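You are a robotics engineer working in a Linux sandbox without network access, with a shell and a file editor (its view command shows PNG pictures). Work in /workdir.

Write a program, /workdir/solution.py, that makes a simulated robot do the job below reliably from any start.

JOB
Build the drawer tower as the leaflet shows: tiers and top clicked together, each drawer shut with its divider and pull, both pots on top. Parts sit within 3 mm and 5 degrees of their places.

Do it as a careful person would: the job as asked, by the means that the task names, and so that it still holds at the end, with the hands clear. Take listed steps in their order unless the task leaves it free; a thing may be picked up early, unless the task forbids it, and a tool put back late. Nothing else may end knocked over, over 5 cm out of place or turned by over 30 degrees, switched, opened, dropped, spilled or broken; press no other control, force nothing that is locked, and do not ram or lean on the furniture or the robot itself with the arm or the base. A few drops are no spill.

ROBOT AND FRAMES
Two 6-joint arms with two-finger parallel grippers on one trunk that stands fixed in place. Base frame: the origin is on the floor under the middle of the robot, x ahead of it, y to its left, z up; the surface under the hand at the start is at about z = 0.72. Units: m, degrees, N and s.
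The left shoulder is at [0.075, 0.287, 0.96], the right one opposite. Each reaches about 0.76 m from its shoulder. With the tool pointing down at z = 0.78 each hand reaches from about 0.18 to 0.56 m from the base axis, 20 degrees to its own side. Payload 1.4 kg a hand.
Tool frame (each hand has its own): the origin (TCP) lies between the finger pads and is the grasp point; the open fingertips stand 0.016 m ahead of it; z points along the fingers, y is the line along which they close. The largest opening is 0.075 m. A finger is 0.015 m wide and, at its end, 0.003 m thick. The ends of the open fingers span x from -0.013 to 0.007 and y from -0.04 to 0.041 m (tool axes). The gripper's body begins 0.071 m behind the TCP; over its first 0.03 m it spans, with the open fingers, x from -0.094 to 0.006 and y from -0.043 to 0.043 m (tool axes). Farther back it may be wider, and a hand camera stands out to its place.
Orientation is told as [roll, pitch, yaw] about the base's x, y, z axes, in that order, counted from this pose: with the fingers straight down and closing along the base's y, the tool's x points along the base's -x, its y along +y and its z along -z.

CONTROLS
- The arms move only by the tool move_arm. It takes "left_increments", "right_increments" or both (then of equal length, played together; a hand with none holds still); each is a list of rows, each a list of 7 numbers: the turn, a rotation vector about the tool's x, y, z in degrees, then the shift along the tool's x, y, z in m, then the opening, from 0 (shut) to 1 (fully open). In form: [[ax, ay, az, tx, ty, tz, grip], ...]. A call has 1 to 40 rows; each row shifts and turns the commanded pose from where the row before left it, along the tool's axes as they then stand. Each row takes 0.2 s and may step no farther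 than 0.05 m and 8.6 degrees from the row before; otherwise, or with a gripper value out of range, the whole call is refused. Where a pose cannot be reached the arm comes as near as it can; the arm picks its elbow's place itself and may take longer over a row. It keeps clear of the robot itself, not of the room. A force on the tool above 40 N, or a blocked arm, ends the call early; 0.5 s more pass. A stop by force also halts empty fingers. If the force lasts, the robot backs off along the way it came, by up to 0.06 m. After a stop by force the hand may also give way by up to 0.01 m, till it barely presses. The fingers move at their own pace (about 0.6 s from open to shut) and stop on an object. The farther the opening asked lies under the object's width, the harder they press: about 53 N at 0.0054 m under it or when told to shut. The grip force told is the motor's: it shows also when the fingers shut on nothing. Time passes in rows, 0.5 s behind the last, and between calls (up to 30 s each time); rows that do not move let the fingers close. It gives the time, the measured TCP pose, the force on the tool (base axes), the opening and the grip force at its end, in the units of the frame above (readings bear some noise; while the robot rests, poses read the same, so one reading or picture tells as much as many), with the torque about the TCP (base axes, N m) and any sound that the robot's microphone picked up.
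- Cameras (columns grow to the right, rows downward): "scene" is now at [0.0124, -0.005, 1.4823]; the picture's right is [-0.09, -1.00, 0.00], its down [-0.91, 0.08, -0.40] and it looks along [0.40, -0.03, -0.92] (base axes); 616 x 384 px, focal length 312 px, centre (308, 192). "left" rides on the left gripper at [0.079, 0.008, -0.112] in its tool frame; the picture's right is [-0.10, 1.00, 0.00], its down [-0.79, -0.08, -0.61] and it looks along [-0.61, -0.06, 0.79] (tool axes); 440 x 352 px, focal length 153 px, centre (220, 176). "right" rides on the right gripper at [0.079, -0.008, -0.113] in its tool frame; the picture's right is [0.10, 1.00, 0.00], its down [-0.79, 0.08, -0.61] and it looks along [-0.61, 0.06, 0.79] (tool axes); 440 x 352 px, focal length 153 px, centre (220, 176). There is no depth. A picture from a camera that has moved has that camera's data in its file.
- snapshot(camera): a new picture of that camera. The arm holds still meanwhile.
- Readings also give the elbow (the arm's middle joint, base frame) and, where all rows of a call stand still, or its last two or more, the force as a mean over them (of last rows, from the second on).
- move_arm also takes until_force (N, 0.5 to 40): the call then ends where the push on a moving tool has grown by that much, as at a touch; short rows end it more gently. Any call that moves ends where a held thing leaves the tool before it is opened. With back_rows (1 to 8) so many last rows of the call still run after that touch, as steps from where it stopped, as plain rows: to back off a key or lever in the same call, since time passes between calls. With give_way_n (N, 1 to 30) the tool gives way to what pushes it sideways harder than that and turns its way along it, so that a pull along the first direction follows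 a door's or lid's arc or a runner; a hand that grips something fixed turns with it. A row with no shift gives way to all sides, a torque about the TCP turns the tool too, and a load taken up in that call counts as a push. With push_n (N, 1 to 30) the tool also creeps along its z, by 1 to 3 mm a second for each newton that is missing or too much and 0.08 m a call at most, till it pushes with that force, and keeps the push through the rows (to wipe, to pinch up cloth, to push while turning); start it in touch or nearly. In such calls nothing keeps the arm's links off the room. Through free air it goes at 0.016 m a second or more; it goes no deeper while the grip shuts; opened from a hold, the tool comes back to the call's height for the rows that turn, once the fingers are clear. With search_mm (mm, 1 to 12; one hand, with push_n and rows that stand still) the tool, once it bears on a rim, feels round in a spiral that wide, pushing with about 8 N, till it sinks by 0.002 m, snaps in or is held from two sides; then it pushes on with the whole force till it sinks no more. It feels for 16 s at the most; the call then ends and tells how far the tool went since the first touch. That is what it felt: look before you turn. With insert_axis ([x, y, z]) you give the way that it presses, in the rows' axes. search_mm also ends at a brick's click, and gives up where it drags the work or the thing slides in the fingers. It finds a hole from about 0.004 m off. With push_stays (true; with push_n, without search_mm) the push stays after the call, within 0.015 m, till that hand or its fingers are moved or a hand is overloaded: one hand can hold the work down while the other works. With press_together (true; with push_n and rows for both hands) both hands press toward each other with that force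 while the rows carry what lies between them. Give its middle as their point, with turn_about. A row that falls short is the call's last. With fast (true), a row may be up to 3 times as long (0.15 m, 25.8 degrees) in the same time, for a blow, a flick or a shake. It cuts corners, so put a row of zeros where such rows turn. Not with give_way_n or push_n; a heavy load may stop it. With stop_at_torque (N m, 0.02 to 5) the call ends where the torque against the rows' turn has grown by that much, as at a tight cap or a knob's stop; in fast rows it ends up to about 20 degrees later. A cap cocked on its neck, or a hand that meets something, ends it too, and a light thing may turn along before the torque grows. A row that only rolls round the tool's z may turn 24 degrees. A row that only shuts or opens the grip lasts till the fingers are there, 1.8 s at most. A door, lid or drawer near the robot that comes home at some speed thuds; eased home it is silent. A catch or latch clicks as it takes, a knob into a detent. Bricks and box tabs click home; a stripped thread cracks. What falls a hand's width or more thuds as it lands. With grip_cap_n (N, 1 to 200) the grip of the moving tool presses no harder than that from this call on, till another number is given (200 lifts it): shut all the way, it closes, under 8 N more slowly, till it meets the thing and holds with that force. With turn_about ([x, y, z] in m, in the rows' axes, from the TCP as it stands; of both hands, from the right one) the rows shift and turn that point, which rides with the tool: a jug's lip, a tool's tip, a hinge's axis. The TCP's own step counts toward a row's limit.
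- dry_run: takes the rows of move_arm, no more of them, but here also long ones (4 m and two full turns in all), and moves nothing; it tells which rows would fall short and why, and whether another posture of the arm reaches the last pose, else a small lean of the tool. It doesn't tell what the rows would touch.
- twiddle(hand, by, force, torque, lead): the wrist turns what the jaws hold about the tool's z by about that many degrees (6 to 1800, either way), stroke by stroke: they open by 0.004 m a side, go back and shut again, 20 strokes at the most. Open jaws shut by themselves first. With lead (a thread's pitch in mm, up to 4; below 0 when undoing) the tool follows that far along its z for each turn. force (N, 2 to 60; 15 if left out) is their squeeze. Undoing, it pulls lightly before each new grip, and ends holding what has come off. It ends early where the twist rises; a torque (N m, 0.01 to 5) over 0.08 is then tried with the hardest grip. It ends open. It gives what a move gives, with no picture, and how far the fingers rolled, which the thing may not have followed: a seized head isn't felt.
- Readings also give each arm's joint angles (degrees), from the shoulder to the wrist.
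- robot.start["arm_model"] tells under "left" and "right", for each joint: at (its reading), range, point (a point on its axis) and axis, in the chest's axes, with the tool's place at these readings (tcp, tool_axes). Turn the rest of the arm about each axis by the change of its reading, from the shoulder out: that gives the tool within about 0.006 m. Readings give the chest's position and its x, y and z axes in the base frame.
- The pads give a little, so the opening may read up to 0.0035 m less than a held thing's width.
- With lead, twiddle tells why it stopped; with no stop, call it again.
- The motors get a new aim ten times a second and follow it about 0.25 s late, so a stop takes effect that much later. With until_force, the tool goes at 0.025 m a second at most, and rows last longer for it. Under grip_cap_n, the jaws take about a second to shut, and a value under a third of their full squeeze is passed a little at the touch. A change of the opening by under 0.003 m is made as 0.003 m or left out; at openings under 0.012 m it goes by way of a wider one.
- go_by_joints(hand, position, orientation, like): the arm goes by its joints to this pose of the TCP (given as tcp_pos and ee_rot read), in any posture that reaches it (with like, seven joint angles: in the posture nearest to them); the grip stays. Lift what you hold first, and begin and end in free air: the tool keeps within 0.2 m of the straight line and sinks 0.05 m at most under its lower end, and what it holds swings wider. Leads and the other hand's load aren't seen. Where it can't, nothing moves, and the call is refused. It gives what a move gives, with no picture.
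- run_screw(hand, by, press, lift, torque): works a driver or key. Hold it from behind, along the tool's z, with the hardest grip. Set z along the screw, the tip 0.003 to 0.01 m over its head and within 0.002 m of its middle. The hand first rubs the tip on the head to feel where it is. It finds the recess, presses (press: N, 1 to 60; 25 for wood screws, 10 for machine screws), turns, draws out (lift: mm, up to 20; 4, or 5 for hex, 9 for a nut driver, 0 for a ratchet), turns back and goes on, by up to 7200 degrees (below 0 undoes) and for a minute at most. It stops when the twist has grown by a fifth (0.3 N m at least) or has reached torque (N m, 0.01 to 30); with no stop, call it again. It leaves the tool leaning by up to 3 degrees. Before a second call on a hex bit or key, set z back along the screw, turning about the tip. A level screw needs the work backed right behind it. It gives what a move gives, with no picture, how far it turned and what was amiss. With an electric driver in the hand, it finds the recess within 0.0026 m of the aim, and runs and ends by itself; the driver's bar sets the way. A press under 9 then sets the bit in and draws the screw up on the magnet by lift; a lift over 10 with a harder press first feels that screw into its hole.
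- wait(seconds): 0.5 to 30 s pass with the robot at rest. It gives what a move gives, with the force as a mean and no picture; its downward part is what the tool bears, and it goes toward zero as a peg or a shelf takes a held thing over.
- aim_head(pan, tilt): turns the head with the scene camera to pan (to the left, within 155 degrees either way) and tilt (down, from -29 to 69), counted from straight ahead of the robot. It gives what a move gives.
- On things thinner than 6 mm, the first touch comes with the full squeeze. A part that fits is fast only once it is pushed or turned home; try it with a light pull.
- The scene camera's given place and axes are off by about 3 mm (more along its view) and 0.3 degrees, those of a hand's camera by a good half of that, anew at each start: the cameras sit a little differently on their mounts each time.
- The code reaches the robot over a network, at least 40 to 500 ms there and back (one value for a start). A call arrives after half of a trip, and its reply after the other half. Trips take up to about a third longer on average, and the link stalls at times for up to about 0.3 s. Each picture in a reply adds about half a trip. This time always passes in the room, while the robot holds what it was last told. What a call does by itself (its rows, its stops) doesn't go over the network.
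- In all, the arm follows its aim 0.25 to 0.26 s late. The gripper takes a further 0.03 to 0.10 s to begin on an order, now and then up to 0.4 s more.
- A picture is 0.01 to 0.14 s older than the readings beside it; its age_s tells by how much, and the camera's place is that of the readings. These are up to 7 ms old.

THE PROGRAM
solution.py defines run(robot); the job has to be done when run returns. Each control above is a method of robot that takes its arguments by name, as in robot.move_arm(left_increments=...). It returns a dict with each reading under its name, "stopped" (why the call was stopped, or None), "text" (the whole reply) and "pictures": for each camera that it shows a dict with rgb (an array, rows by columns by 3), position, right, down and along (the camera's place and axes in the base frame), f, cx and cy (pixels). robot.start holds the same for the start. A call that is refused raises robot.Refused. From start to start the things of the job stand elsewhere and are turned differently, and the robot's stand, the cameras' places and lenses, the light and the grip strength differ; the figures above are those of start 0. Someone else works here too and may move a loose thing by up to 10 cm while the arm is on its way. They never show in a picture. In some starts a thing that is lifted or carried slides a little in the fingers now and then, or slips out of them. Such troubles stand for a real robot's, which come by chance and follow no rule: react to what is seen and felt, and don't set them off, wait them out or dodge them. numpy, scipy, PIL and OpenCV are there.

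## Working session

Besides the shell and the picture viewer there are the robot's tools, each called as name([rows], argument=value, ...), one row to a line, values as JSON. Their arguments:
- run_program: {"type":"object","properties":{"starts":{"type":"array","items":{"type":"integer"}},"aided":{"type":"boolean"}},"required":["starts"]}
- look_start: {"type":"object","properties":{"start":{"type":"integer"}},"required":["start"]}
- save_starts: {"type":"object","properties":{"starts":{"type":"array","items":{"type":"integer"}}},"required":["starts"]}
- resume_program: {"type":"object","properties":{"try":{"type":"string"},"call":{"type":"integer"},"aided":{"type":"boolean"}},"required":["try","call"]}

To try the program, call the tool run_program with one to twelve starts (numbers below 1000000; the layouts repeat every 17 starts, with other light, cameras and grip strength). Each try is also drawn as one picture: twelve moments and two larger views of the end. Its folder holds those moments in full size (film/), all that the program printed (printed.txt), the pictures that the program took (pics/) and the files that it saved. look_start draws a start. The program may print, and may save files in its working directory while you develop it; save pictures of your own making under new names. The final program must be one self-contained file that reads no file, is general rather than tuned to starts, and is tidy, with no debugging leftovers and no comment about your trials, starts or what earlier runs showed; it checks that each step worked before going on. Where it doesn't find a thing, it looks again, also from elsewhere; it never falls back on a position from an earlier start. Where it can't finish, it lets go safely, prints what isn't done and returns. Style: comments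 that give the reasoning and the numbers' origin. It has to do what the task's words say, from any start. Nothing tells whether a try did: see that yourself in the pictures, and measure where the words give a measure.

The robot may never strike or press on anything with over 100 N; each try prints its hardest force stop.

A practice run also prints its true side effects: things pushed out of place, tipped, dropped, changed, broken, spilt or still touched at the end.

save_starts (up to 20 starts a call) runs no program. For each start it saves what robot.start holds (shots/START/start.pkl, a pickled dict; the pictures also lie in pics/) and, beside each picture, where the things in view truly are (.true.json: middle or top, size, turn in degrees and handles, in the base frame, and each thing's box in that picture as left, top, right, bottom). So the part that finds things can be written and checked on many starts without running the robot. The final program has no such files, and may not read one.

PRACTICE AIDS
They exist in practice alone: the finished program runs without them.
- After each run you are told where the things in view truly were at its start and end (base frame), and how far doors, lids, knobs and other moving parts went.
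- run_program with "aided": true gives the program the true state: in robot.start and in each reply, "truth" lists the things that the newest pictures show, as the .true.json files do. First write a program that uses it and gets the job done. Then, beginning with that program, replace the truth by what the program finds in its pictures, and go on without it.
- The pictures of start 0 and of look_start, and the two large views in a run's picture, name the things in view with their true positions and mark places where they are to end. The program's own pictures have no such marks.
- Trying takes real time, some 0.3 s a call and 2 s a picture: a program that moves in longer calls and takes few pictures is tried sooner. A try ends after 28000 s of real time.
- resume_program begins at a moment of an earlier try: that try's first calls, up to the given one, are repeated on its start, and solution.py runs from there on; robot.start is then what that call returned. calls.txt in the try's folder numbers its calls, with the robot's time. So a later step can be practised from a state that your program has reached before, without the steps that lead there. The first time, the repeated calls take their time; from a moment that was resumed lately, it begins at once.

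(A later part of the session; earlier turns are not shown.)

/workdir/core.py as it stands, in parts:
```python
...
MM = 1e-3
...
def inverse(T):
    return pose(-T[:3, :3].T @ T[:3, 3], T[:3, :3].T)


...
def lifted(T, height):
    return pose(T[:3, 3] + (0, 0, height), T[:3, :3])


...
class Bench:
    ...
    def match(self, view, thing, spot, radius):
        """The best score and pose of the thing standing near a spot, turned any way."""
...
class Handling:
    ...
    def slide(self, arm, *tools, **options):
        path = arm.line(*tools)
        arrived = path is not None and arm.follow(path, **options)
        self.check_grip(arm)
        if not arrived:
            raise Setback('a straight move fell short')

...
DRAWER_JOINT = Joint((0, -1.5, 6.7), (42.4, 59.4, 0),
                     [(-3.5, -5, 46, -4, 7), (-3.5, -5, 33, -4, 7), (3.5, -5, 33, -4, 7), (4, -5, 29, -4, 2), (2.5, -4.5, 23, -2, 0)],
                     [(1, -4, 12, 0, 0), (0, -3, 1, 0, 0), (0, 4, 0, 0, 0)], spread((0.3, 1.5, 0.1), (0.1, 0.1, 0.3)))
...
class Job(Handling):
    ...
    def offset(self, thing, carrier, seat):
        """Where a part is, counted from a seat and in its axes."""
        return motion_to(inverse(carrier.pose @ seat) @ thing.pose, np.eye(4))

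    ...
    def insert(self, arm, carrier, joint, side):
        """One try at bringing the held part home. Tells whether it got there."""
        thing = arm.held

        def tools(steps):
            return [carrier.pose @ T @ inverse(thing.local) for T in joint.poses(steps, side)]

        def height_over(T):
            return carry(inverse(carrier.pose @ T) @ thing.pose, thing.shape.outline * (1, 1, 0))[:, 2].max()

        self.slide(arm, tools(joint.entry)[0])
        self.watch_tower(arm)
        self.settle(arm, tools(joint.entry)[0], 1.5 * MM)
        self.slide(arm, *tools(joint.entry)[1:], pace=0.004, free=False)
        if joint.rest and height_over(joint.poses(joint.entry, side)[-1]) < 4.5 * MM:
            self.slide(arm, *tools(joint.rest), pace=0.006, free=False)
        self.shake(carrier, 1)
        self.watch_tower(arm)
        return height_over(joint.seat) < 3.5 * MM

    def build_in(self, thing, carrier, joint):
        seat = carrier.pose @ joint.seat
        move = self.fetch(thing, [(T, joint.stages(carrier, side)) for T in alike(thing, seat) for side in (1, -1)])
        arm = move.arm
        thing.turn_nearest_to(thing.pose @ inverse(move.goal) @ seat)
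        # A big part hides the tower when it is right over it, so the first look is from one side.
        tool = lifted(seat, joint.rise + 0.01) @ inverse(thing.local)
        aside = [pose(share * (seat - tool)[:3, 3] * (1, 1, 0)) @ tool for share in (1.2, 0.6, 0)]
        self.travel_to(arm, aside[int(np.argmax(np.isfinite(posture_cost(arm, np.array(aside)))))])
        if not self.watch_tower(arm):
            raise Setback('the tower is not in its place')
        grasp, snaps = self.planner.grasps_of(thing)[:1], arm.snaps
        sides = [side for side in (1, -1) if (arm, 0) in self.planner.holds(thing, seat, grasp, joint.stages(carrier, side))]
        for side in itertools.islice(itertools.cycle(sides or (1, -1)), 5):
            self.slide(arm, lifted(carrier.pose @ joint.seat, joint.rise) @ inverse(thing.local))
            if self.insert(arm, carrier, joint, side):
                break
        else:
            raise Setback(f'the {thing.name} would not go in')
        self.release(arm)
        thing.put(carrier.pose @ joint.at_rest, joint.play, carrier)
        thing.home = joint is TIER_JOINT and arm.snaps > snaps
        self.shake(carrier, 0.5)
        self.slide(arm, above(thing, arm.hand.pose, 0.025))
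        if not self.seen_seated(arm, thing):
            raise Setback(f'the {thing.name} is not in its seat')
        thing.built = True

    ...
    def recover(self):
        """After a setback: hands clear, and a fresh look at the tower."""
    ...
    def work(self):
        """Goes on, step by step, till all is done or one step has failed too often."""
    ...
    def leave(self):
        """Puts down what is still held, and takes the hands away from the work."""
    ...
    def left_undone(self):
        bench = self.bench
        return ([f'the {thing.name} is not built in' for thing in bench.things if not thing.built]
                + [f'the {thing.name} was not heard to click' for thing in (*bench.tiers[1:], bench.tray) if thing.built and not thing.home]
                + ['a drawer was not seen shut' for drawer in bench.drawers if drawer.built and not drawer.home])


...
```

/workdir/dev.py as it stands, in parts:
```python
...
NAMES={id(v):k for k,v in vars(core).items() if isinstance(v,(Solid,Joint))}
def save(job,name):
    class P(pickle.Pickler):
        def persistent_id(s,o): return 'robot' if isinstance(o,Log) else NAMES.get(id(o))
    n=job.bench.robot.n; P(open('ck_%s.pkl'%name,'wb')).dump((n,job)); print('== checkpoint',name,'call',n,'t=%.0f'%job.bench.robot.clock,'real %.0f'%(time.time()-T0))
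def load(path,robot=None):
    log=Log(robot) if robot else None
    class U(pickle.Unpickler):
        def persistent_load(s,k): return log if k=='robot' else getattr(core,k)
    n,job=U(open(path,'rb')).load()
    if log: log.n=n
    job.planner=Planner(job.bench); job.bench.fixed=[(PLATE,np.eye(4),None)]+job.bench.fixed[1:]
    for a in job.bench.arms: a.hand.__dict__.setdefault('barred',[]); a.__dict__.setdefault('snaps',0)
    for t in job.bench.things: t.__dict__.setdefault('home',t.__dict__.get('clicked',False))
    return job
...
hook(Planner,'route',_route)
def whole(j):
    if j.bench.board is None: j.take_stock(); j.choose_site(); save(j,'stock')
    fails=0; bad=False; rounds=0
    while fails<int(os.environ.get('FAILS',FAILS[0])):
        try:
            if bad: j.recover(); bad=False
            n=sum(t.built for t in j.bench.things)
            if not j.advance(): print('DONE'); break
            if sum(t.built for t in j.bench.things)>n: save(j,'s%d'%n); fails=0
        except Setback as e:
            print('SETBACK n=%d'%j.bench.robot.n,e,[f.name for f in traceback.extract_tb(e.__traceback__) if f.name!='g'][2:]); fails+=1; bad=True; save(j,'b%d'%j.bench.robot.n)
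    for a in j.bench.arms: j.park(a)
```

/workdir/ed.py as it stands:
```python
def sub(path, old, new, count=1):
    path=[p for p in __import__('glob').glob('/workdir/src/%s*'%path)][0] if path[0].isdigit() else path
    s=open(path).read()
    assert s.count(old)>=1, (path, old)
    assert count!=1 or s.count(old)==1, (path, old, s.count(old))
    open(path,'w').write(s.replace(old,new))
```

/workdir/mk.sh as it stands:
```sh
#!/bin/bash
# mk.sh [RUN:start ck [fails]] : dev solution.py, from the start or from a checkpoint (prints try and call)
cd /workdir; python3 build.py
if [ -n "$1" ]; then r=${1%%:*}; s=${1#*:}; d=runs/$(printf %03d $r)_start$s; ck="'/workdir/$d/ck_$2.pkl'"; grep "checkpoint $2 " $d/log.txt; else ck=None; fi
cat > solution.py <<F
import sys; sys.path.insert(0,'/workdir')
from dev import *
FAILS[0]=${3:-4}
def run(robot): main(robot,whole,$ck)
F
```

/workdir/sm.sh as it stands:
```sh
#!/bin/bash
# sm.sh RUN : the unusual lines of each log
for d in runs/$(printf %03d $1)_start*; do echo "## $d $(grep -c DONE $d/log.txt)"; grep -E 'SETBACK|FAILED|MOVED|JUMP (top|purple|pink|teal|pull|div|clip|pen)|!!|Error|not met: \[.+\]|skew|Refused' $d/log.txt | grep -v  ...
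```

```bash
cd /workdir && cat > t18.py <<'EOF'
import re,glob,sys,numpy as np,collections
np.set_printoptions(precision=1,suppress=True,linewidth=170)
D=collections.defaultdict(list); F=collections.Counter()
for r in sys.argv[1:]:
  for f in glob.glob('runs/%03d_*/log.txt'%int(r)):
    for l in open(f):
        m=re.match(r' insert (\S+) (\S+) (OK|FAILED) \[([^\]]*)\]',l)
        if m:
            k=m.group(1).split('_')[-1]
            if m.group(3)=='OK': D[k].append([float(x) for x in m.group(4).split()])
            else: F[k]+=1
for k,v in D.items(): v=np.array(v); print('%-8s'%k,len(v),'failed',F[k],'min',v.min(0),'max',v.max(0))
EOF
python3 t18.py 35 38
```

```text
drawer   44 failed 1 min [-1.1 -0.9 -0.3 -1.1 -0.4 -0.3] max [1.2 0.5 3.1 0.2 0.5 0.3]
pull     44 failed 5 min [-1.4 -0.5 -2.3 -0.6 -0.2 -1.1] max [ 0.4  1.   0.4 -0.   0.8  0.7]
divider  44 failed 2 min [-2.1 -0.3 -1.3 -0.8 -0.3 -0.4] max [2.4 1.1 1.2 0.3 0.5 0.3]
tier     30 failed 1 min [-0.8 -1.2  0.  -0.4 -0.5 -0.8] max [1.5 0.4 1.8 0.3 0.3 0.3]
tray     13 failed 2 min [-0.5 -1.3 -0.3 -0.4 -0.6 -0.3] max [1.2 1.7 1.8 0.4 0.5 0.6]
pot      8 failed 1 min [-2.2 -0.6 -4.2 -0.2 -2.  -0.3] max [1.  0.4 0.4 0.3 5.1 0.1]
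cup      8 failed 0 min [-0.2 -0.6 -2.5 -0.3 -0.1 -0.2] max [0.8 0.8 2.1 0.5 1.3 0.3]
```

```bash
cd /workdir && python3 - <<'EOF'
from ed import sub
sub('80','[(-3.5, -5, 46, -4, 7), (-3.5, -5, 33, -4, 7),','[(-3, -5, 46, -4, 7), (-3, -5, 33, -4, 7),')
sub('80','''        return height_over(joint.seat) < 3.5 * MM
''','''        beside = np.abs(self.offset(thing, carrier, joint.seat)) - joint.play
        return height_over(joint.seat) < 3.5 * MM and beside[:2].max() < 3.5 * MM  # each wrong place is 5 mm off or more
''')
sub('80','''            self.slide(arm, lifted(carrier.pose @ joint.seat, joint.rise) @ inverse(thing.local))
''','''            over = lifted(carrier.pose @ joint.seat, joint.rise) @ inverse(thing.local)
            self.slide(arm, lifted(arm.hand.pose, max(0, (over - arm.hand.pose)[2, 3])), over)
''')
s=open('dev.py').read()
a=s.index('def whole(j):')
s=s[:a]+'''def guarded(name):
    f=getattr(Job,name)
    def g(j):
        n=sum(t.built for t in j.bench.things); fresh=j.site is None
        try: r=f(j)
        except j.mishaps as e:
            print('SETBACK n=%d'%j.bench.robot.n,e,[f.name for f in traceback.extract_tb(e.__traceback__) if f.name!='g']); j.bad=True; save(j,'b%d'%j.bench.robot.n); raise
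        j.bad=False
        if fresh and name=='advance': save(j,'stock')
        if sum(t.built for t in j.bench.things)>n: save(j,'s%d'%n)
        return r
    setattr(Job,name,g)
guarded('advance'); guarded('recover')
def whole(j):
    core.PATIENCE=FAILS[0]
    if getattr(j,'bad',False):
        try: j.recover()
        except j.mishaps: pass
    j.work(); j.leave(); print('UNDONE %s'%j.left_undone() if j.left_undone() else 'DONE')
'''
s=s.replace("a.__dict__.setdefault('snaps',0)","a.__dict__.setdefault('snaps',0); a.__dict__.setdefault('shunned',[]); a.__dict__.setdefault('bound_for',a.hand.angles)")
s=s.replace("t.__dict__.setdefault('home',t.__dict__.get('clicked',False))","t.__dict__.setdefault('tries',0)\n    job.mishaps=(Setback,robot.Refused) if robot else (Setback,)")
s=s.replace("return 'robot' if isinstance(o,Log) else NAMES.get(id(o))","return 'robot' if isinstance(o,Log) else 'Setback' if o is job.mishaps else NAMES.get(id(o))")
open('dev.py','w').write(s)
EOF
sed -i 's/grep -c DONE/grep -c ^DONE/; s/SETBACK|FAILED/SETBACK|UNDONE|FAILED/' sm.sh; ./mk.sh "" "" 6; cat solution.py; python3 rp.py 38:229 s3 135 | tail -12
```

```text
import sys; sys.path.insert(0,'/workdir')
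from dev import *
FAILS[0]=6
def run(robot): main(robot,whole,None)
STEP pink_tier [0.517 0.326] n=114
  look 117 0.0s 
 grasp pink_tier left  [48. 22. 35.] x [0. 1. 0.] w 8.3 n=120
  look 122 0.1s pink_tier:115/0.77/0.81 purple_tier:144/0.93/0.82 drawer:71/0.90/0.86
  look 125 0.1s top_tray:109/0.73/0.76 drawer:93/1.00/0.85 pink_tier:116/0.85/0.82 purple_tier:55/0.98/0.91 LOST:drawer
  look 127 0.1s drawer:92/1.00/0.79 pink_tier:116/0.84/0.81 purple_tier:50/1.00/1.00 LOST:drawer
 insert pink_tier 1 OK [-0.2  0.   0.2  0.4 -0.2  0. ] true [-0.7  0.7  1.   0. ] tilt 0
  look 130 0.2s top_tray:164/0.81/0.73 purple_tier:47/1.00/1.00 pink_tier:180/0.90/0.78
 built pink_tier [ 0.   0.   0.  -0.  -0.1  0. ] true [-0.7  0.7  1.   0. ] tilt 0
== checkpoint s4 call 130 t=244 real 4
  look 132 0.1s pink_tier:173/0.98/0.91 purple_tier:42/1.00/1.00
end
```

run_program(starts=[235,236,237,238,239,240,241,242,243,244,245,246], aided=true)

```text
start 235: the program ran to its end; ended at 600 s after 357 calls; force stops 0; side effects: none; picture: runs/040_start235/film.png
truly, at the start (base frame, m): drawer tier middle [0.486, 0.076, 0.751], turned -91.0 degrees; drawer pull middle [0.299, -0.144, 0.736], turned 5.0 degrees; small drawer middle [0.335, 0.26, 0.743], turned -95.0 degrees; drawer divider middle [0.534, -0.225, 0.741], turned -91.0 degrees; drawer pull middle [0.358, -0.213, 0.736], turned -6.0 degrees; small drawer middle [0.338, -0.033, 0.743], turned 23.0 degrees; drawer divider middle [0.482, -0.224, 0.741], turned -91.0 degrees; drawer divider middle [0.43, -0.223, 0.741], turned -91.0 degrees; drawer pull middle [0.241, -0.025, 0.736], turned 124.0 degrees; small drawer middle [0.322, 0.468, 0.743], turned -38.0 degrees; pen cup middle [0.269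, -0.257, 0.756], turned 100.0 degrees; clip pot middle [0.334, 0.16, 0.743], turned -37.0 degrees; drawer tier middle [0.529, 0.4, 0.751], turned -62.0 degrees; drawer tier middle [0.53, 0.218, 0.751], turned 96.0 degrees; top tray middle [0.505, -0.072, 0.736], turned 95.0 degrees; work board middle [0.416, 0.078, 0.727], turned -91.0 degrees
truly, at the end (base frame, m): drawer tier middle [0.363, -0.039, 0.751], turned -50.0 degrees; drawer pull middle [0.28, -0.087, 0.754], turned -51.0 degrees; small drawer middle [0.326, -0.073, 0.77], turned -50.0 degrees; drawer divider middle [0.535, -0.225, 0.741], turned -91.0 degrees; drawer pull middle [0.358, -0.213, 0.736], turned -6.0 degrees; small drawer middle [0.35, -0.32, 0.743], turned -1.0 degrees; drawer divider middle [0.483, -0.224, 0.741], turned -91.0 degrees; drawer divider middle [0.294, 0.014, 0.727], turned -137.0 degrees; drawer pull middle [0.263, 0.084, 0.736], turned 112.0 degrees; small drawer middle [0.322, 0.468, 0.743], turned -37.0 degrees; pen cup middle [0.27, -0.257, 0.756], turned 100.0 degrees; clip pot middle [0.334, 0.16, 0.743], turned -37.0 degrees; drawer tier middle [0.53, 0.4, 0.751], turned -62.0 degrees; drawer tier middle [0.531, 0.218, 0.751], turned 96.0 degrees; top tray middle [0.509, -0.072, 0.736], turned 93.0 degrees

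start 236: the program ran to its end; ended at 819 s after 481 calls; force stops 0; side effects: none; picture: runs/040_start236/film.png
truly, at the start (base frame, m): drawer tier middle [0.582, -0.079, 0.751], turned -90.0 degrees; drawer pull middle [0.462, -0.305, 0.736], turned -103.0 degrees; small drawer middle [0.386, 0.065, 0.743], turned 98.0 degrees; drawer divider middle [0.637, -0.378, 0.741], turned -90.0 degrees; drawer pull middle [0.359, -0.337, 0.736], turned 10.0 degrees; small drawer middle [0.421, -0.133, 0.743], turned 83.0 degrees; drawer divider middle [0.585, -0.379, 0.741], turned -90.0 degrees; drawer divider middle [0.533, -0.379, 0.741], turned -90.0 degrees; drawer pull middle [0.355, -0.383, 0.736], turned -113.0 degrees; small drawer middle [0.395, 0.205, 0.743], turned 8.0 degrees; pen cup middle [0.449, -0.233, 0.756], turned -5.0 degrees; clip pot middle [0.417, -0.024, 0.743], turned -78.0 degrees; drawer tier middle [0.582, 0.297, 0.751], turned -66.0 degrees; drawer tier middle [0.573, 0.047, 0.751], turned -98.0 degrees; top tray middle [0.577, -0.254, 0.736], turned 173.0 degrees; work board middle [0.512, -0.079, 0.727], turned -90.0 degrees
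truly, at the end (base frame, m): drawer tier middle [0.424, -0.075, 0.751], turned -46.0 degrees; drawer pull middle [0.375, -0.122, 0.757], turned -46.0 degrees; small drawer middle [0.422, -0.076, 0.75], turned -46.0 degrees; drawer divider middle [0.432, -0.068, 0.84], turned -45.0 degrees; drawer pull middle [0.377, -0.123, 0.802], turned -46.0 degrees; small drawer middle [0.423, -0.077, 0.839], turned -45.0 degrees; drawer pull middle [0.377, -0.123, 0.846], turned -45.0 degrees; small drawer middle [0.423, -0.077, 0.795], turned -46.0 degrees; pen cup middle [0.43, -0.042, 0.898], turned -6.0 degrees; clip pot middle [0.419, -0.109, 0.885], turned -45.0 degrees; drawer tier middle [0.424, -0.075, 0.795], turned -45.0 degrees; drawer tier middle [0.424, -0.075, 0.839], turned -45.0 degrees; top tray middle [0.424, -0.075, 0.869], turned -45.0 degrees

start 237: the program ran to its end; ended at 219 s after 99 calls; force stops 0; side effects: none; picture: runs/040_start237/film.png
truly, at the start (base frame, m): drawer tier middle [0.428, 0.101, 0.751], turned -89.0 degrees; drawer pull middle [0.189, -0.072, 0.736], turned 118.0 degrees; small drawer middle [0.271, 0.279, 0.743], turned -93.0 degrees; drawer divider middle [0.487, -0.199, 0.741], turned -89.0 degrees; drawer pull middle [0.295, -0.188, 0.736], turned 59.0 degrees; small drawer middle [0.293, 0.026, 0.743], turned -180.0 degrees; drawer divider middle [0.435, -0.199, 0.741], turned -89.0 degrees; drawer divider middle [0.383, -0.2, 0.741], turned -89.0 degrees; drawer pull middle [0.232, -0.193, 0.736], turned 163.0 degrees; small drawer middle [0.223, 0.395, 0.743], turned -97.0 degrees; pen cup middle [0.307, -0.112, 0.756], turned -103.0 degrees; clip pot middle [0.306, 0.141, 0.743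], turned 140.0 degrees; drawer tier middle [0.465, 0.443, 0.751], turned -35.0 degrees; drawer tier middle [0.441, 0.256, 0.751], turned -85.0 degrees; top tray middle [0.493, -0.031, 0.736], turned -74.0 degrees; work board middle [0.358, 0.1, 0.727], turned -89.0 degrees
truly, at the end (base frame, m): drawer tier middle [0.339, 0.018, 0.751], turned -45.0 degrees; drawer pull middle [0.189, -0.072, 0.736], turned 118.0 degrees; small drawer middle [0.338, 0.017, 0.75], turned -45.0 degrees; drawer divider middle [0.487, -0.199, 0.741], turned -89.0 degrees; drawer pull middle [0.295, -0.188, 0.736], turned 59.0 degrees; small drawer middle [0.288, -0.3, 0.743], turned 90.0 degrees; drawer divider middle [0.435, -0.199, 0.741], turned -89.0 degrees; drawer divider middle [0.383, -0.2, 0.741], turned -89.0 degrees; drawer pull middle [0.232, -0.193, 0.736], turned 163.0 degrees; small drawer middle [0.223, 0.395, 0.743], turned -97.0 degrees; pen cup middle [0.386, -0.115, 0.756], turned -103.0 degrees; clip pot middle [0.306, 0.141, 0.743], turned 140.0 degrees; drawer tier middle [0.465, 0.443, 0.751], turned -35.0 degrees; drawer tier middle [0.441, 0.256, 0.751], turned -85.0 degrees; top tray middle [0.493, -0.031, 0.736], turned -74.0 degrees; work board middle [0.358, 0.1, 0.727], turned -89.0 degrees

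start 238: the program ran to its end; ended at 712 s after 406 calls; force stops 0; side effects: none; picture: runs/040_start238/film.png
truly, at the start (base frame, m): drawer tier middle [0.399, -0.083, 0.751], turned -9.0 degrees; drawer pull middle [0.336, -0.334, 0.736], turned -94.0 degrees; small drawer middle [0.229, 0.146, 0.743], turned 134.0 degrees; drawer divider middle [0.48, -0.366, 0.741], turned -90.0 degrees; drawer pull middle [0.273, -0.417, 0.736], turned 90.0 degrees; small drawer middle [0.251, -0.12, 0.743], turned -86.0 degrees; drawer divider middle [0.428, -0.366, 0.741], turned -90.0 degrees; drawer divider middle [0.376, -0.366, 0.741], turned -90.0 degrees; drawer pull middle [0.208, -0.275, 0.736], turned 106.0 degrees; small drawer middle [0.246, 0.327, 0.743], turned -35.0 degrees; pen cup middle [0.204, -0.377, 0.756], turned -73.0 degrees; clip pot middle [0.286, -0.001, 0.743], turned 94.0 degrees; drawer tier middle [0.467, 0.332, 0.751], turned 136.0 degrees; drawer tier middle [0.479, 0.089, 0.751], turned -70.0 degrees; top tray middle [0.449, -0.24, 0.736], turned -74.0 degrees; work board middle [0.356, -0.066, 0.727], turned -90.0 degrees
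truly, at the end (base frame, m): drawer tier middle [0.337, -0.027, 0.751], turned -45.0 degrees; drawer pull middle [0.29, -0.074, 0.802], turned -45.0 degrees; small drawer middle [0.336, -0.028, 0.795], turned -45.0 degrees; drawer pull middle [0.29, -0.074, 0.846], turned -45.0 degrees; small drawer middle [0.336, -0.028, 0.75], turned -45.0 degrees; drawer pull middle [0.289, -0.074, 0.757], turned -45.0 degrees; small drawer middle [0.336, -0.028, 0.839], turned -45.0 degrees; pen cup middle [0.343, 0.007, 0.898], turned 62.0 degrees; clip pot middle [0.331, -0.06, 0.885], turned 45.0 degrees; drawer tier middle [0.337, -0.027, 0.795], turned -45.0 degrees; drawer tier middle [0.337, -0.027, 0.839], turned -45.0 degrees; top tray middle [0.337, -0.027, 0.869], turned -45.0 degrees

start 239: the program ran to its end; ended at 181 s after 95 calls; force stops 0; side effects: none; picture: runs/040_start239/film.png
truly, at the start (base frame, m): drawer tier middle [0.428, -0.024, 0.751], turned -89.0 degrees; drawer pull middle [0.296, -0.273, 0.736], turned 97.0 degrees; small drawer middle [0.311, 0.165, 0.743], turned 35.0 degrees; drawer divider middle [0.491, -0.323, 0.741], turned -89.0 degrees; drawer pull middle [0.199, -0.228, 0.736], turned -104.0 degrees; small drawer middle [0.255, -0.084, 0.743], turned -85.0 degrees; drawer divider middle [0.439, -0.324, 0.741], turned -89.0 degrees; drawer divider middle [0.387, -0.325, 0.741], turned -89.0 degrees; drawer pull middle [0.308, -0.373, 0.736], turned 168.0 degrees; small drawer middle [0.226, 0.316, 0.743], turned 169.0 degrees; pen cup middle [0.286, -0.184, 0.756], turned -69.0 degrees; clip pot middle [0.31, 0.048, 0.743], turned 12.0 degrees; drawer tier middle [0.466, 0.338, 0.751], turned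 29.0 degrees; drawer tier middle [0.492, 0.112, 0.751], turned 84.0 degrees; top tray middle [0.486, -0.184, 0.736], turned 37.0 degrees; work board middle [0.358, -0.026, 0.727], turned -89.0 degrees
truly, at the end (base frame, m): drawer tier middle [0.339, -0.023, 0.751], turned -46.0 degrees; drawer pull middle [0.296, -0.273, 0.736], turned 97.0 degrees; small drawer middle [0.338, -0.024, 0.75], turned -46.0 degrees; drawer divider middle [0.491, -0.323, 0.741], turned -89.0 degrees; drawer pull middle [0.199, -0.228, 0.736], turned -104.0 degrees; small drawer middle [0.415, -0.426, 0.743], turned 90.0 degrees; drawer divider middle [0.439, -0.324, 0.741], turned -89.0 degrees; drawer divider middle [0.387, -0.325, 0.741], turned -89.0 degrees; drawer pull middle [0.308, -0.373, 0.736], turned 168.0 degrees; small drawer middle [0.226, 0.316, 0.743], turned 169.0 degrees; pen cup middle [0.286, -0.184, 0.756], turned -69.0 degrees; clip pot middle [0.24, 0.077, 0.743], turned 2.0 degrees; drawer tier middle [0.466, 0.338, 0.751], turned 29.0 degrees; drawer tier middle [0.492, 0.112, 0.751], turned 84.0 degrees; top tray middle [0.486, -0.184, 0.736], turned 37.0 degrees

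start 240: the program ran to its end; ended at 714 s after 389 calls; force stops 0; side effects: none; picture: runs/040_start240/film.png
truly, at the start (base frame, m): drawer tier middle [0.522, 0.004, 0.751], turned -91.0 degrees; drawer pull middle [0.339, -0.223, 0.736], turned -103.0 degrees; small drawer middle [0.336, 0.172, 0.743], turned -139.0 degrees; drawer divider middle [0.571, -0.297, 0.741], turned -91.0 degrees; drawer pull middle [0.291, -0.215, 0.736], turned -63.0 degrees; small drawer middle [0.346, -0.047, 0.743], turned -87.0 degrees; drawer divider middle [0.519, -0.296, 0.741], turned -91.0 degrees; drawer divider middle [0.467, -0.295, 0.741], turned -91.0 degrees; drawer pull middle [0.32, -0.308, 0.736], turned 21.0 degrees; small drawer middle [0.336, 0.401, 0.743], turned 151.0 degrees; pen cup middle [0.404, -0.189, 0.756], turned -79.0 degrees; clip pot middle [0.358, 0.063, 0.743], turned -79.0 degrees; drawer tier middle [0.573, 0.354, 0.751], turned -96.0 degrees; drawer tier middle [0.497, 0.149, 0.751], turned 83.0 degrees; top tray middle [0.531, -0.137, 0.736], turned -81.0 degrees; work board middle [0.452, 0.006, 0.727], turned -91.0 degrees
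truly, at the end (base frame, m): drawer tier middle [0.354, -0.02, 0.751], turned -43.0 degrees; drawer pull middle [0.309, -0.069, 0.757], turned -43.0 degrees; small drawer middle [0.354, -0.021, 0.75], turned -43.0 degrees; drawer divider middle [0.571, -0.297, 0.741], turned -91.0 degrees; drawer pull middle [0.309, -0.069, 0.802], turned -43.0 degrees; small drawer middle [0.353, -0.021, 0.795], turned -43.0 degrees; drawer pull middle [0.337, -0.153, 0.739], turned 33.0 degrees; small drawer middle [0.353, -0.022, 0.839], turned -43.0 degrees; pen cup middle [0.404, -0.189, 0.756], turned -79.0 degrees; clip pot middle [0.299, 0.105, 0.743], turned -23.0 degrees; drawer tier middle [0.354, -0.02, 0.795], turned -43.0 degrees; drawer tier middle [0.354, -0.02, 0.839], turned -43.0 degrees; top tray middle [0.531, -0.137, 0.736], turned -81.0 degrees

start 241: the program ran to its end; ended at 733 s after 396 calls; force stops 0; side effects: none; picture: runs/040_start241/film.png
truly, at the start (base frame, m): drawer tier middle [0.48, -0.08, 0.751], turned -90.0 degrees; drawer pull middle [0.297, -0.324, 0.736], turned -65.0 degrees; small drawer middle [0.296, 0.156, 0.743], turned -134.0 degrees; drawer divider middle [0.535, -0.38, 0.741], turned -90.0 degrees; drawer pull middle [0.286, -0.411, 0.736], turned -28.0 degrees; small drawer middle [0.305, -0.135, 0.743], turned -86.0 degrees; drawer divider middle [0.483, -0.38, 0.741], turned -90.0 degrees; drawer divider middle [0.431, -0.38, 0.741], turned -90.0 degrees; drawer pull middle [0.377, -0.267, 0.736], turned 31.0 degrees; small drawer middle [0.302, 0.328, 0.743], turned 159.0 degrees; pen cup middle [0.247, -0.253, 0.756], turned 140.0 degrees; clip pot middle [0.358, -0.037, 0.743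], turned 63.0 degrees; drawer tier middle [0.534, 0.246, 0.751], turned -152.0 degrees; drawer tier middle [0.495, 0.075, 0.751], turned -86.0 degrees; top tray middle [0.545, -0.22, 0.736], turned -111.0 degrees; work board middle [0.41, -0.08, 0.727], turned -90.0 degrees
truly, at the end (base frame, m): drawer tier middle [0.34, -0.025, 0.751], turned -45.0 degrees; drawer pull middle [0.293, -0.072, 0.802], turned -45.0 degrees; small drawer middle [0.339, -0.026, 0.795], turned -45.0 degrees; drawer pull middle [0.293, -0.072, 0.846], turned -45.0 degrees; small drawer middle [0.339, -0.026, 0.75], turned -45.0 degrees; drawer pull middle [0.292, -0.072, 0.757], turned -45.0 degrees; small drawer middle [0.339, -0.027, 0.839], turned -45.0 degrees; pen cup middle [0.346, 0.009, 0.898], turned 90.0 degrees; clip pot middle [0.334, -0.059, 0.885], turned -46.0 degrees; drawer tier middle [0.34, -0.025, 0.795], turned -45.0 degrees; drawer tier middle [0.34, -0.025, 0.839], turned -45.0 degrees; top tray middle [0.34, -0.025, 0.869], turned -45.0 degrees

start 242: the program ran to its end; ended at 758 s after 435 calls; force stops 0; side effects: none; picture: runs/040_start242/film.png
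truly, at the start (base frame, m): drawer tier middle [0.514, 0.084, 0.751], turned 82.0 degrees; drawer pull middle [0.333, -0.235, 0.736], turned -79.0 degrees; small drawer middle [0.304, 0.229, 0.743], turned -102.0 degrees; drawer divider middle [0.527, -0.222, 0.741], turned -91.0 degrees; drawer pull middle [0.256, -0.254, 0.736], turned -51.0 degrees; small drawer middle [0.303, 0.029, 0.743], turned -87.0 degrees; drawer divider middle [0.475, -0.221, 0.741], turned -91.0 degrees; drawer divider middle [0.423, -0.219, 0.741], turned -91.0 degrees; drawer pull middle [0.239, -0.055, 0.736], turned -156.0 degrees; small drawer middle [0.346, 0.452, 0.743], turned -41.0 degrees; pen cup middle [0.372, -0.131, 0.756], turned -66.0 degrees; clip pot middle [0.299, 0.131, 0.743], turned 88.0 degrees; drawer tier middle [0.542, 0.411, 0.751], turned -177.0 degrees; drawer tier middle [0.498, 0.234, 0.751], turned -87.0 degrees; top tray middle [0.5, -0.044, 0.736], turned -95.0 degrees; work board middle [0.409, 0.081, 0.727], turned -91.0 degrees
truly, at the end (base frame, m): drawer tier middle [0.349, -0.009, 0.751], turned -46.0 degrees; drawer pull middle [0.301, -0.055, 0.802], turned -46.0 degrees; small drawer middle [0.348, -0.011, 0.75], turned -47.0 degrees; drawer pull middle [0.301, -0.056, 0.846], turned -46.0 degrees; small drawer middle [0.348, -0.011, 0.795], turned -46.0 degrees; drawer pull middle [0.3, -0.056, 0.757], turned -47.0 degrees; small drawer middle [0.349, -0.011, 0.839], turned -46.0 degrees; pen cup middle [0.356, 0.024, 0.898], turned 112.0 degrees; clip pot middle [0.343, -0.043, 0.885], turned 44.0 degrees; drawer tier middle [0.349, -0.009, 0.795], turned -46.0 degrees; drawer tier middle [0.349, -0.009, 0.839], turned -46.0 degrees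; top tray middle [0.349, -0.009, 0.869], turned -46.0 degrees

start 243: the program ran to its end; ended at 299 s after 133 calls; force stops 0; side effects: none; picture: runs/040_start243/film.png
truly, at the start (base frame, m): drawer tier middle [0.431, 0.018, 0.751], turned 14.0 degrees; drawer pull middle [0.313, -0.175, 0.736], turned 175.0 degrees; small drawer middle [0.254, 0.242, 0.743], turned -9.0 degrees; drawer divider middle [0.484, -0.274, 0.741], turned -92.0 degrees; drawer pull middle [0.306, -0.29, 0.736], turned -107.0 degrees; small drawer middle [0.263, -0.021, 0.743], turned -88.0 degrees; drawer divider middle [0.432, -0.272, 0.741], turned -92.0 degrees; drawer divider middle [0.38, -0.27, 0.741], turned -92.0 degrees; drawer pull middle [0.264, -0.266, 0.736], turned -2.0 degrees; small drawer middle [0.287, 0.398, 0.743], turned 63.0 degrees; pen cup middle [0.218, -0.164, 0.756], turned -148.0 degrees; clip pot middle [0.291, 0.125, 0.743], turned 93.0 degrees; drawer tier middle [0.463, 0.406, 0.751], turned 16.0 degrees; drawer tier middle [0.46, 0.182, 0.751], turned -88.0 degrees; top tray middle [0.449, -0.132, 0.736], turned -96.0 degrees; work board middle [0.37, 0.031, 0.727], turned -92.0 degrees
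truly, at the end (base frame, m): drawer tier middle [0.343, -0.026, 0.751], turned 135.0 degrees; drawer pull middle [0.313, -0.175, 0.736], turned 175.0 degrees; small drawer middle [0.248, 0.233, 0.743], turned -2.0 degrees; drawer divider middle [0.484, -0.274, 0.741], turned -92.0 degrees; drawer pull middle [0.306, -0.29, 0.736], turned -107.0 degrees; small drawer middle [0.295, -0.37, 0.743], turned -92.0 degrees; drawer divider middle [0.432, -0.272, 0.741], turned -92.0 degrees; drawer divider middle [0.38, -0.27, 0.741], turned -92.0 degrees; drawer pull middle [0.264, -0.266, 0.736], turned -2.0 degrees; small drawer middle [0.287, 0.398, 0.743], turned 63.0 degrees; pen cup middle [0.218, -0.164, 0.756], turned -148.0 degrees; clip pot middle [0.291, 0.125, 0.743], turned 93.0 degrees; drawer tier middle [0.463, 0.406, 0.751], turned 16.0 degrees; drawer tier middle [0.46, 0.182, 0.751], turned -88.0 degrees; top tray middle [0.449, -0.132, 0.736], turned -96.0 degrees

start 244: the program ran to its end; ended at 671 s after 403 calls; force stops 0; side effects: none; picture: runs/040_start244/film.png
truly, at the start (base frame, m): drawer tier middle [0.483, -0.01, 0.751], turned -90.0 degrees; drawer pull middle [0.275, -0.36, 0.736], turned 34.0 degrees; small drawer middle [0.327, 0.169, 0.743], turned -94.0 degrees; drawer divider middle [0.541, -0.31, 0.741], turned -90.0 degrees; drawer pull middle [0.348, -0.187, 0.736], turned -57.0 degrees; small drawer middle [0.309, -0.067, 0.743], turned -86.0 degrees; drawer divider middle [0.489, -0.31, 0.741], turned -90.0 degrees; drawer divider middle [0.437, -0.31, 0.741], turned -90.0 degrees; drawer pull middle [0.354, -0.318, 0.736], turned -67.0 degrees; small drawer middle [0.314, 0.366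, 0.743], turned -71.0 degrees; pen cup middle [0.364, -0.249, 0.756], turned 17.0 degrees; clip pot middle [0.301, 0.055, 0.743], turned 100.0 degrees; drawer tier middle [0.502, 0.317, 0.751], turned 28.0 degrees; drawer tier middle [0.494, 0.111, 0.751], turned -94.0 degrees; top tray middle [0.53, -0.147, 0.736], turned -173.0 degrees; work board middle [0.413, -0.011, 0.727], turned -90.0 degrees
truly, at the end (base frame, m): drawer tier middle [0.357, -0.033, 0.751], turned -45.0 degrees; drawer pull middle [0.275, -0.36, 0.736], turned 34.0 degrees; small drawer middle [0.356, -0.034, 0.75], turned -45.0 degrees; drawer divider middle [0.541, -0.31, 0.741], turned -90.0 degrees; drawer pull middle [0.31, -0.08, 0.757], turned -45.0 degrees; small drawer middle [0.355, -0.034, 0.795], turned -45.0 degrees; drawer divider middle [0.386, -0.166, 0.741], turned 46.0 degrees; drawer pull middle [0.308, -0.08, 0.802], turned -45.0 degrees; small drawer middle [0.314, 0.366, 0.743], turned -71.0 degrees; pen cup middle [0.364, -0.249, 0.756], turned 17.0 degrees; clip pot middle [0.301, 0.055, 0.743], turned 100.0 degrees; drawer tier middle [0.357, -0.033, 0.795], turned -45.0 degrees; drawer tier middle [0.494, 0.111, 0.751], turned -94.0 degrees; top tray middle [0.53, -0.147, 0.736], turned -173.0 degrees

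start 245: the program ran to its end; ended at 758 s after 403 calls; force stops 0; side effects: none; picture: runs/040_start245/film.png
truly, at the start (base frame, m): drawer tier middle [0.43, 0.02, 0.751], turned -90.0 degrees; drawer pull middle [0.322, -0.204, 0.736], turned 60.0 degrees; small drawer middle [0.275, 0.2, 0.743], turned -94.0 degrees; drawer divider middle [0.485, -0.28, 0.741], turned -90.0 degrees; drawer pull middle [0.292, -0.256, 0.736], turned -81.0 degrees; small drawer middle [0.271, -0.016, 0.743], turned 34.0 degrees; drawer divider middle [0.433, -0.28, 0.741], turned -90.0 degrees; drawer divider middle [0.381, -0.28, 0.741], turned -90.0 degrees; drawer pull middle [0.186, -0.317, 0.736], turned -33.0 degrees; small drawer middle [0.222, 0.399, 0.743], turned -4.0 degrees; pen cup middle [0.215, -0.197, 0.756], turned 2.0 degrees; clip pot middle [0.257, 0.106, 0.743], turned -82.0 degrees; drawer tier middle [0.453, 0.426, 0.751], turned 103.0 degrees; drawer tier middle [0.468, 0.179, 0.751], turned -109.0 degrees; top tray middle [0.463, -0.112, 0.736], turned 98.0 degrees; work board middle [0.36, 0.02, 0.727], turned -90.0 degrees
truly, at the end (base frame, m): drawer tier middle [0.346, -0.019, 0.751], turned -45.0 degrees; drawer pull middle [0.299, -0.066, 0.757], turned -45.0 degrees; small drawer middle [0.345, -0.021, 0.75], turned -45.0 degrees; drawer pull middle [0.298, -0.066, 0.802], turned -45.0 degrees; small drawer middle [0.345, -0.02, 0.795], turned -45.0 degrees; drawer pull middle [0.298, -0.066, 0.846], turned -45.0 degrees; small drawer middle [0.345, -0.02, 0.839], turned -45.0 degrees; pen cup middle [0.351, 0.015, 0.898], turned -43.0 degrees; clip pot middle [0.34, -0.053, 0.885], turned -45.0 degrees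; drawer tier middle [0.346, -0.019, 0.795], turned -45.0 degrees; drawer tier middle [0.346, -0.019, 0.839], turned -45.0 degrees; top tray middle [0.346, -0.019, 0.869], turned -45.0 degrees

start 246: the program ran to its end; ended at 595 s after 360 calls; force stops 0; side effects: none; picture: runs/040_start246/film.png
truly, at the start (base frame, m): drawer tier middle [0.535, -0.092, 0.751], turned 95.0 degrees; drawer pull middle [0.298, -0.208, 0.736], turned 115.0 degrees; small drawer middle [0.325, 0.1, 0.743], turned -94.0 degrees; drawer divider middle [0.535, -0.38, 0.741], turned -90.0 degrees; drawer pull middle [0.3, -0.382, 0.736], turned 63.0 degrees; small drawer middle [0.296, -0.044, 0.743], turned -1.0 degrees; drawer divider middle [0.483, -0.38, 0.741], turned -90.0 degrees; drawer divider middle [0.431, -0.38, 0.741], turned -90.0 degrees; drawer pull middle [0.291, -0.284, 0.736], turned 38.0 degrees; small drawer middle [0.349, 0.287, 0.743], turned 56.0 degrees; pen cup middle [0.389, -0.244, 0.756], turned -2.0 degrees; clip pot middle [0.408, -0.025, 0.743], turned -64.0 degrees; drawer tier middle [0.519, 0.324, 0.751], turned 139.0 degrees; drawer tier middle [0.509, 0.129, 0.751], turned 161.0 degrees; top tray middle [0.54, -0.24, 0.736], turned -15.0 degrees; work board middle [0.41, -0.08, 0.727], turned -90.0 degrees
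truly, at the end (base frame, m): drawer tier middle [0.348, -0.042, 0.751], turned -45.0 degrees; drawer pull middle [0.3, -0.089, 0.757], turned -46.0 degrees; small drawer middle [0.347, -0.044, 0.75], turned -46.0 degrees; drawer pull middle [0.299, -0.089, 0.846], turned -46.0 degrees; small drawer middle [0.347, -0.044, 0.839], turned -46.0 degrees; drawer pull middle [0.3, -0.089, 0.802], turned -46.0 degrees; small drawer middle [0.347, -0.044, 0.795], turned -46.0 degrees; pen cup middle [0.354, -0.008, 0.898], turned -2.0 degrees; clip pot middle [0.343, -0.076, 0.885], turned -45.0 degrees; drawer tier middle [0.348, -0.042, 0.795], turned -45.0 degrees; drawer tier middle [0.348, -0.042, 0.839], turned -45.0 degrees; top tray middle [0.348, -0.042, 0.869], turned -45.0 degrees
```

```bash
cd /workdir; ./sm.sh 40 150 | grep -v "JUMP" | cut -c1-150 | awk '{ if ($0!=p) print; p=$0 }' | head -150
```

```text
## runs/040_start235 0
 insert pull 1 FAILED [-0.3 0.3 6.4 -0.6 1.1 -0.3] true [0.7 0.6 7.2 0. ] tilt 6
 insert pull -1 FAILED [ 0.8 -0.1 7.5 0. -1.6 2.1] true [-0.6 -0.2 8.2 2. ] tilt 9
 insert pull 1 FAILED [-0. 0.4 8.2 -0.1 -0.2 0.6] true [-0.4 0.4 9.2 0. ] tilt 8
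 insert pull -1 FAILED [ 0.9 0.6 8.1 -0.3 -0.9 0.9] true [0.7 0.4 9.2 1. ] tilt 9
 insert pull 1 FAILED [ 0.4 0.7 7.7 -0.4 0. 0.1] true [-0.4 0.9 9.2 0. ] tilt 8
SETBACK n=133 the pull would not go in ['advance', 'build_in']
 insert pull 1 FAILED [-1.2 2.4 17.5 0.5 -0.4 0.5] true [-4.6 6.8 -0.8 0. ] tilt 9
 insert pull -1 FAILED [-1.6 2.9 17.3 0.6 0.1 0.8] true [-4.6 15.2 -2.8 1. ] tilt 9
 insert pull 1 FAILED [-1.5 1. 17.8 0.3 0.3 1. ] true [-4.7 8.2 -0.8 1. ] tilt 8
 insert pull -1 FAILED [-1.2 -0.3 17. -0. -0.2 0.1] true ?
 insert pull 1 FAILED [-1.1 2.1 18.2 0.3 0.5 0.3] true [-4.4 11.8 -0.8 0. ] tilt 9
SETBACK n=178 the pull would not go in ['advance', 'build_in']
 insert pull 1 FAILED [ 0.4 -2.6 16.6 -0.6 -0.1 1.1] true ?
 insert pull -1 FAILED [-1. -1.4 14.6 -0.3 -0.8 0.4] true ?
 insert pull 1 FAILED [ 0.3 -8. 16.8 -1.5 0.4 0.6] true ?
 insert pull -1 FAILED [-1.9 2.3 16.9 0.6 0. 0.3] true ?
 insert pull 1 FAILED [ 0.7 -5.6 17.1 -1. -0. 0.4] true ?
SETBACK n=215 the pull would not go in ['advance', 'build_in']
 insert pull 1 FAILED [-1. -3.2 15.2 -0.2 0.5 0.2] true ?
 insert pull -1 FAILED [-0.9 -2.1 10.4 -0.8 -0.3 0.5] true ?
 insert pull 1 FAILED [ 1.1 -7.6 14.4 -0.7 1. 1.6] true ?
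 insert pull -1 FAILED [-0.7 -1.7 10.6 -0.9 -0.6 0.4] true ?
 insert pull 1 FAILED [ 0.7 -5.9 11.4 -1. 0.2 1.2] true ?
SETBACK n=256 the pull would not go in ['advance', 'build_in']
 insert pull 1 FAILED [ 0.1 0.4 9.1 -0.3 -0.3 -0.2] true ?
 insert pull 1 FAILED [ 4.2 -4. 9.6 -0.8 -0.2 1.3] true ?
SETBACK n=302 a straight move fell short ['advance', 'build_in', 'insert', 'slide']
SETBACK n=311 a straight move fell short ['advance', 'build_in', 'insert', 'slide']
SETBACK n=320 a straight move fell short ['advance', 'build_in', 'insert', 'slide']
SETBACK n=329 a straight move fell short ['advance', 'build_in', 'insert', 'slide']
SETBACK n=338 a straight move fell short ['advance', 'build_in', 'insert', 'slide']
SETBACK n=347 a straight move fell short ['advance', 'build_in', 'insert', 'slide']
UNDONE ['the pink tier is not built in', 'the teal tier is not built in', 'the top tray is not built in', 'the drawer is not built in', 'the drawer is
## runs/040_start236 1
 insert drawer 1 FAILED [12.2 -2.9 41.9 -1.3 -3. 0.3] true [11.3 -2.7 42.8 0. ] tilt 3
 grasp divider right skew 14 [ 8. 0. 33.] x [-1. 0. 0.] w 2.3 n=295
 insert divider 1 FAILED [-0.1 0.5 10.5 0.2 -0.5 0.2] true [ 0.7 1.4 11.5 0. ] tilt 4
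 insert divider -1 FAILED [-0.5 0.1 10.4 0.2 0.1 0. ] true [ 0.5 0. 11.5 0. ] tilt 4
 insert divider 1 FAILED [-0.3 0.3 7.8 -0.2 -0.3 0.1] true [0.5 0. 8.5 0. ] tilt 3
 insert divider -1 FAILED [-0.9 0.6 6.3 0.2 -0.2 0. ] true [-0.2 0.7 7.5 0. ] tilt 3
 insert divider 1 FAILED [-0.4 0.3 7.8 0. -0.1 -0.1] true [-0.2 0.7 8.5 0. ] tilt 3
SETBACK n=339 the divider would not go in ['advance', 'build_in']
 insert divider 1 FAILED [ 6.5 0.1 23.4 0.6 -2.2 -0.6] true [ 4. -0.6 29.5 0. ] tilt 5
 insert divider -1 FAILED [-1.6 1.4 24.6 0.6 0.4 0.3] true [-2.1 1.4 32.5 0. ] tilt 2
 insert divider 1 FAILED [ 2.5 0.7 21.2 0.2 -0.2 -0.2] true [ 1.4 0.7 28.5 -1. ] tilt 3
 insert divider -1 FAILED [-2.7 2. 24.1 0.5 0.1 0.3] true [-4.2 2.1 32.5 0. ] tilt 3
 insert divider 1 FAILED [ 4.1 2.3 20.9 0.1 -0.2 -0.5] true [ 2.8 2.1 28.5 -1. ] tilt 3
SETBACK n=375 the divider would not go in ['advance', 'build_in']
 insert divider 1 FAILED [ 3. 0.4 23.8 0.2 -1.2 -0.1] true [ 4.7 1.5 31.5 0. ] tilt 1
## runs/040_start237 0
 survey n=3 15 wanted; not met: ['drawer', 'pull']
 survey n=18 2 wanted; not met: ['pull']
 MOVED ['pen_cup']
SETBACK n=87 there is no way to grasp the pull ['advance', 'build_in', 'fetch']
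SETBACK n=91 there is no way to grasp the pull ['advance', 'build_in', 'fetch']
SETBACK n=93 there is no way to grasp the pull ['advance', 'build_in', 'fetch']
SETBACK n=95 there is no way to grasp the pull ['advance', 'build_in', 'fetch']
SETBACK n=97 there is no way to grasp the pull ['advance', 'build_in', 'fetch']
SETBACK n=99 there is no way to grasp the pull ['advance', 'build_in', 'fetch']
UNDONE ['the pink tier is not built in', 'the teal tier is not built in', 'the top tray is not built in', 'the drawer is not built in', 'the drawer is
## runs/040_start238 1
 insert divider 1 FAILED [ 2.3 0.8 26.7 0.3 -1.1 0.4] true [ 4.2 0.7 28.5 0. ] tilt 3
 insert divider -1 FAILED [-1.1 0. 4.6 -0.3 -0.4 0.2] true [-0. 0.7 5.5 0. ] tilt 3
 insert clip_pot 1 FAILED [ 1.7 0.5 3.5 -0.2 -5.3 0.4] true [0.5 0.4 3.5 0. ] tilt 10
## runs/040_start239 0
SETBACK n=83 there is no way to grasp the pull ['advance', 'build_in', 'fetch']
SETBACK n=87 there is no way to grasp the pull ['advance', 'build_in', 'fetch']
SETBACK n=89 there is no way to grasp the pull ['advance', 'build_in', 'fetch']
SETBACK n=91 there is no way to grasp the pull ['advance', 'build_in', 'fetch']
SETBACK n=93 there is no way to grasp the pull ['advance', 'build_in', 'fetch']
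SETBACK n=95 there is no way to grasp the pull ['advance', 'build_in', 'fetch']
UNDONE ['the pink tier is not built in', 'the teal tier is not built in', 'the top tray is not built in', 'the drawer is not built in', 'the drawer is
## runs/040_start240 0
 survey n=3 15 wanted; not met: ['divider', 'pull']
 MOVED ['drawer']
 insert pull 1 FAILED [-2.4 1.4 16.8 0.2 0. -2.9] true [ 1.3 0.5 19.2 -4. ] tilt 3
!! [289 t=509 move_arm] stopped in row 17 (right hand): the held thing left the tool; the commanded pose is now the measured one heard: thud|stopped i
SETBACK n=289 the pull has slipped out ['advance', 'build_in', 'travel_to', 'travel', 'go', 'check_grip']
 survey n=295 1 wanted; not met: ['pull']
 survey n=297 1 wanted; not met: ['pull']
 survey n=299 1 wanted; not met: ['pull']
 survey n=301 1 wanted; not met: ['pull']
 survey n=303 1 wanted; not met: ['pull']
 survey n=305 1 wanted; not met: ['pull']
 survey n=307 1 wanted; not met: ['pull']
 survey n=309 1 wanted; not met: ['pull']
 survey n=312 1 wanted; not met: ['pull']
SETBACK n=312 no pull is to be found ['advance', 'nearest']
 survey n=319 1 wanted; not met: ['pull']
 survey n=321 1 wanted; not met: ['pull']
SETBACK n=321 the pull is not in its place ['advance', 'build_in', 'fetch', 'take', 'inspect']
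 survey n=326 1 wanted; not met: ['pull']
 survey n=328 1 wanted; not met: ['pull']
 survey n=330 1 wanted; not met: ['pull']
 survey n=332 1 wanted; not met: ['pull']
 survey n=334 1 wanted; not met: ['pull']
 survey n=336 1 wanted; not met: ['pull']
 survey n=338 1 wanted; not met: ['pull']
 survey n=340 1 wanted; not met: ['pull']
 survey n=343 1 wanted; not met: ['pull']
SETBACK n=343 no pull is to be found ['advance', 'nearest']
 survey n=348 1 wanted; not met: ['pull']
 survey n=350 1 wanted; not met: ['pull']
 survey n=352 1 wanted; not met: ['pull']
 survey n=354 1 wanted; not met: ['pull']
 survey n=356 1 wanted; not met: ['pull']
 survey n=358 1 wanted; not met: ['pull']
 survey n=360 1 wanted; not met: ['pull']
 survey n=362 1 wanted; not met: ['pull']
 survey n=365 1 wanted; not met: ['pull']
SETBACK n=365 no pull is to be found ['advance', 'nearest']
 survey n=370 1 wanted; not met: ['pull']
 survey n=372 1 wanted; not met: ['pull']
 survey n=374 1 wanted; not met: ['pull']
 survey n=376 1 wanted; not met: ['pull']
 survey n=378 1 wanted; not met: ['pull']
 survey n=380 1 wanted; not met: ['pull']
 survey n=382 1 wanted; not met: ['pull']
 survey n=384 1 wanted; not met: ['pull']
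 survey n=387 1 wanted; not met: ['pull']
SETBACK n=387 no pull is to be found ['advance', 'nearest']
UNDONE ['the top tray is not built in', 'the clip pot is not built in', 'the pen cup is not built in', 'the divider is not built in', 'the pull is not
## runs/040_start241 1
 insert pull 1 FAILED [ 3.8 1.3 16.8 0.2 0.2 -0.1] true [ 1.4 -0.2 19.2 0. ] tilt 1
 insert pull -1 FAILED [-3.3 0.8 16.6 0.5 0.7 0.3] true [-3.8 0.5 19.2 1. ] tilt 1
 insert pull 1 FAILED [ 4.7 1.3 16.8 0.7 0. -0.2] true [ 4.7 0.6 19.2 0. ] tilt 2
 insert clip_pot 1 FAILED [ 1.3 0.5 3.5 0.3 -0.7 0.2] true [ 0.5 0.4 4.5 -1. ] tilt 1
## runs/040_start242 1
 insert pull 1 FAILED [ 2.2 0.5 18.3 0.5 0.4 -0.1] true [ 0.7 0.6 19.2 0. ] tilt 1
 insert pull 1 FAILED [ 1.5 0.4 18.3 0.6 0.6 -0.3] true [ 1.4 -0.2 18.2 0. ] tilt 1
 insert pull 1 FAILED [ 1.8 0.2 18.7 0.1 0.4 -0. ] true [ 1.4 -0.2 19.2 0. ] tilt 1
 insert pull 1 FAILED [11.3 -1.2 19.5 0. -1.7 0.3] true [11.3 -1.6 19.2 0. ] tilt 1
 insert pull 1 FAILED [ 1.3 0.3 18.7 0.3 0.6 -0.1] true [ 2.1 0.6 19.2 0. ] tilt 1
SETBACK n=102 the pull would not go in ['advance', 'build_in']
 insert pull 1 FAILED [11. -0.3 20.1 0.2 2.2 0. ] true [12. -0.9 19.2 0. ] tilt 2
 insert pull 1 FAILED [10. -0.4 20.2 0. -1.6 0.1] true [11.3 -0.2 19.2 0. ] tilt 5
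 insert pull 1 FAILED [ 0.3 -0.8 19.3 0.6 0.4 -0.2] true [ 0.3 -0.2 18.2 -1. ] tilt 3
 insert pull 1 FAILED [11. -0.6 20.4 -0.1 -1.5 0.2] true [11.6 -0.4 19.2 0. ] tilt 5
 insert pull 1 FAILED [ 5.8 0.3 18.3 0.6 -2.2 -0.2] true [ 6. 1.1 18.2 -1. ] tilt 10
SETBACK n=139 the pull would not go in ['advance', 'build_in']
 insert pull 1 FAILED [ 0.3 0.1 18.4 0.2 0.6 -0.2] true [ 1.7 -0.2 19.2 -1. ] tilt 2
## runs/040_start243 0
 insert drawer 1 FAILED [ 0.1 -5. 34.4 -2.1 -0.3 0.6] true [ -0.1 7.2 34.8 -179. ] tilt 3
 insert drawer -1 FAILED [-0.5 -5.2 34.6 -2.3 -0.7 0. ] true [ 0.7 7.9 34.8 179. ] tilt 3
 insert drawer 1 FAILED [ 0.2 -4.5 34.4 -1.9 -0.1 -0.1] true [ -0.8 6.4 34.8 -180. ] tilt 3
 insert drawer -1 FAILED [-0.3 -5. 34.5 -1.9 -0.3 -0.1] true [ 0. 7.2 34.8 -180. ] tilt 3
 insert drawer 1 FAILED [ 0.3 -5.2 34.1 -2.1 -0. 0.4] true [ -0.7 7.9 34.8 -180. ] tilt 3
SETBACK n=81 the drawer would not go in ['advance', 'build_in']
SETBACK n=87 the tower is not in its place ['advance', 'build_in']
```

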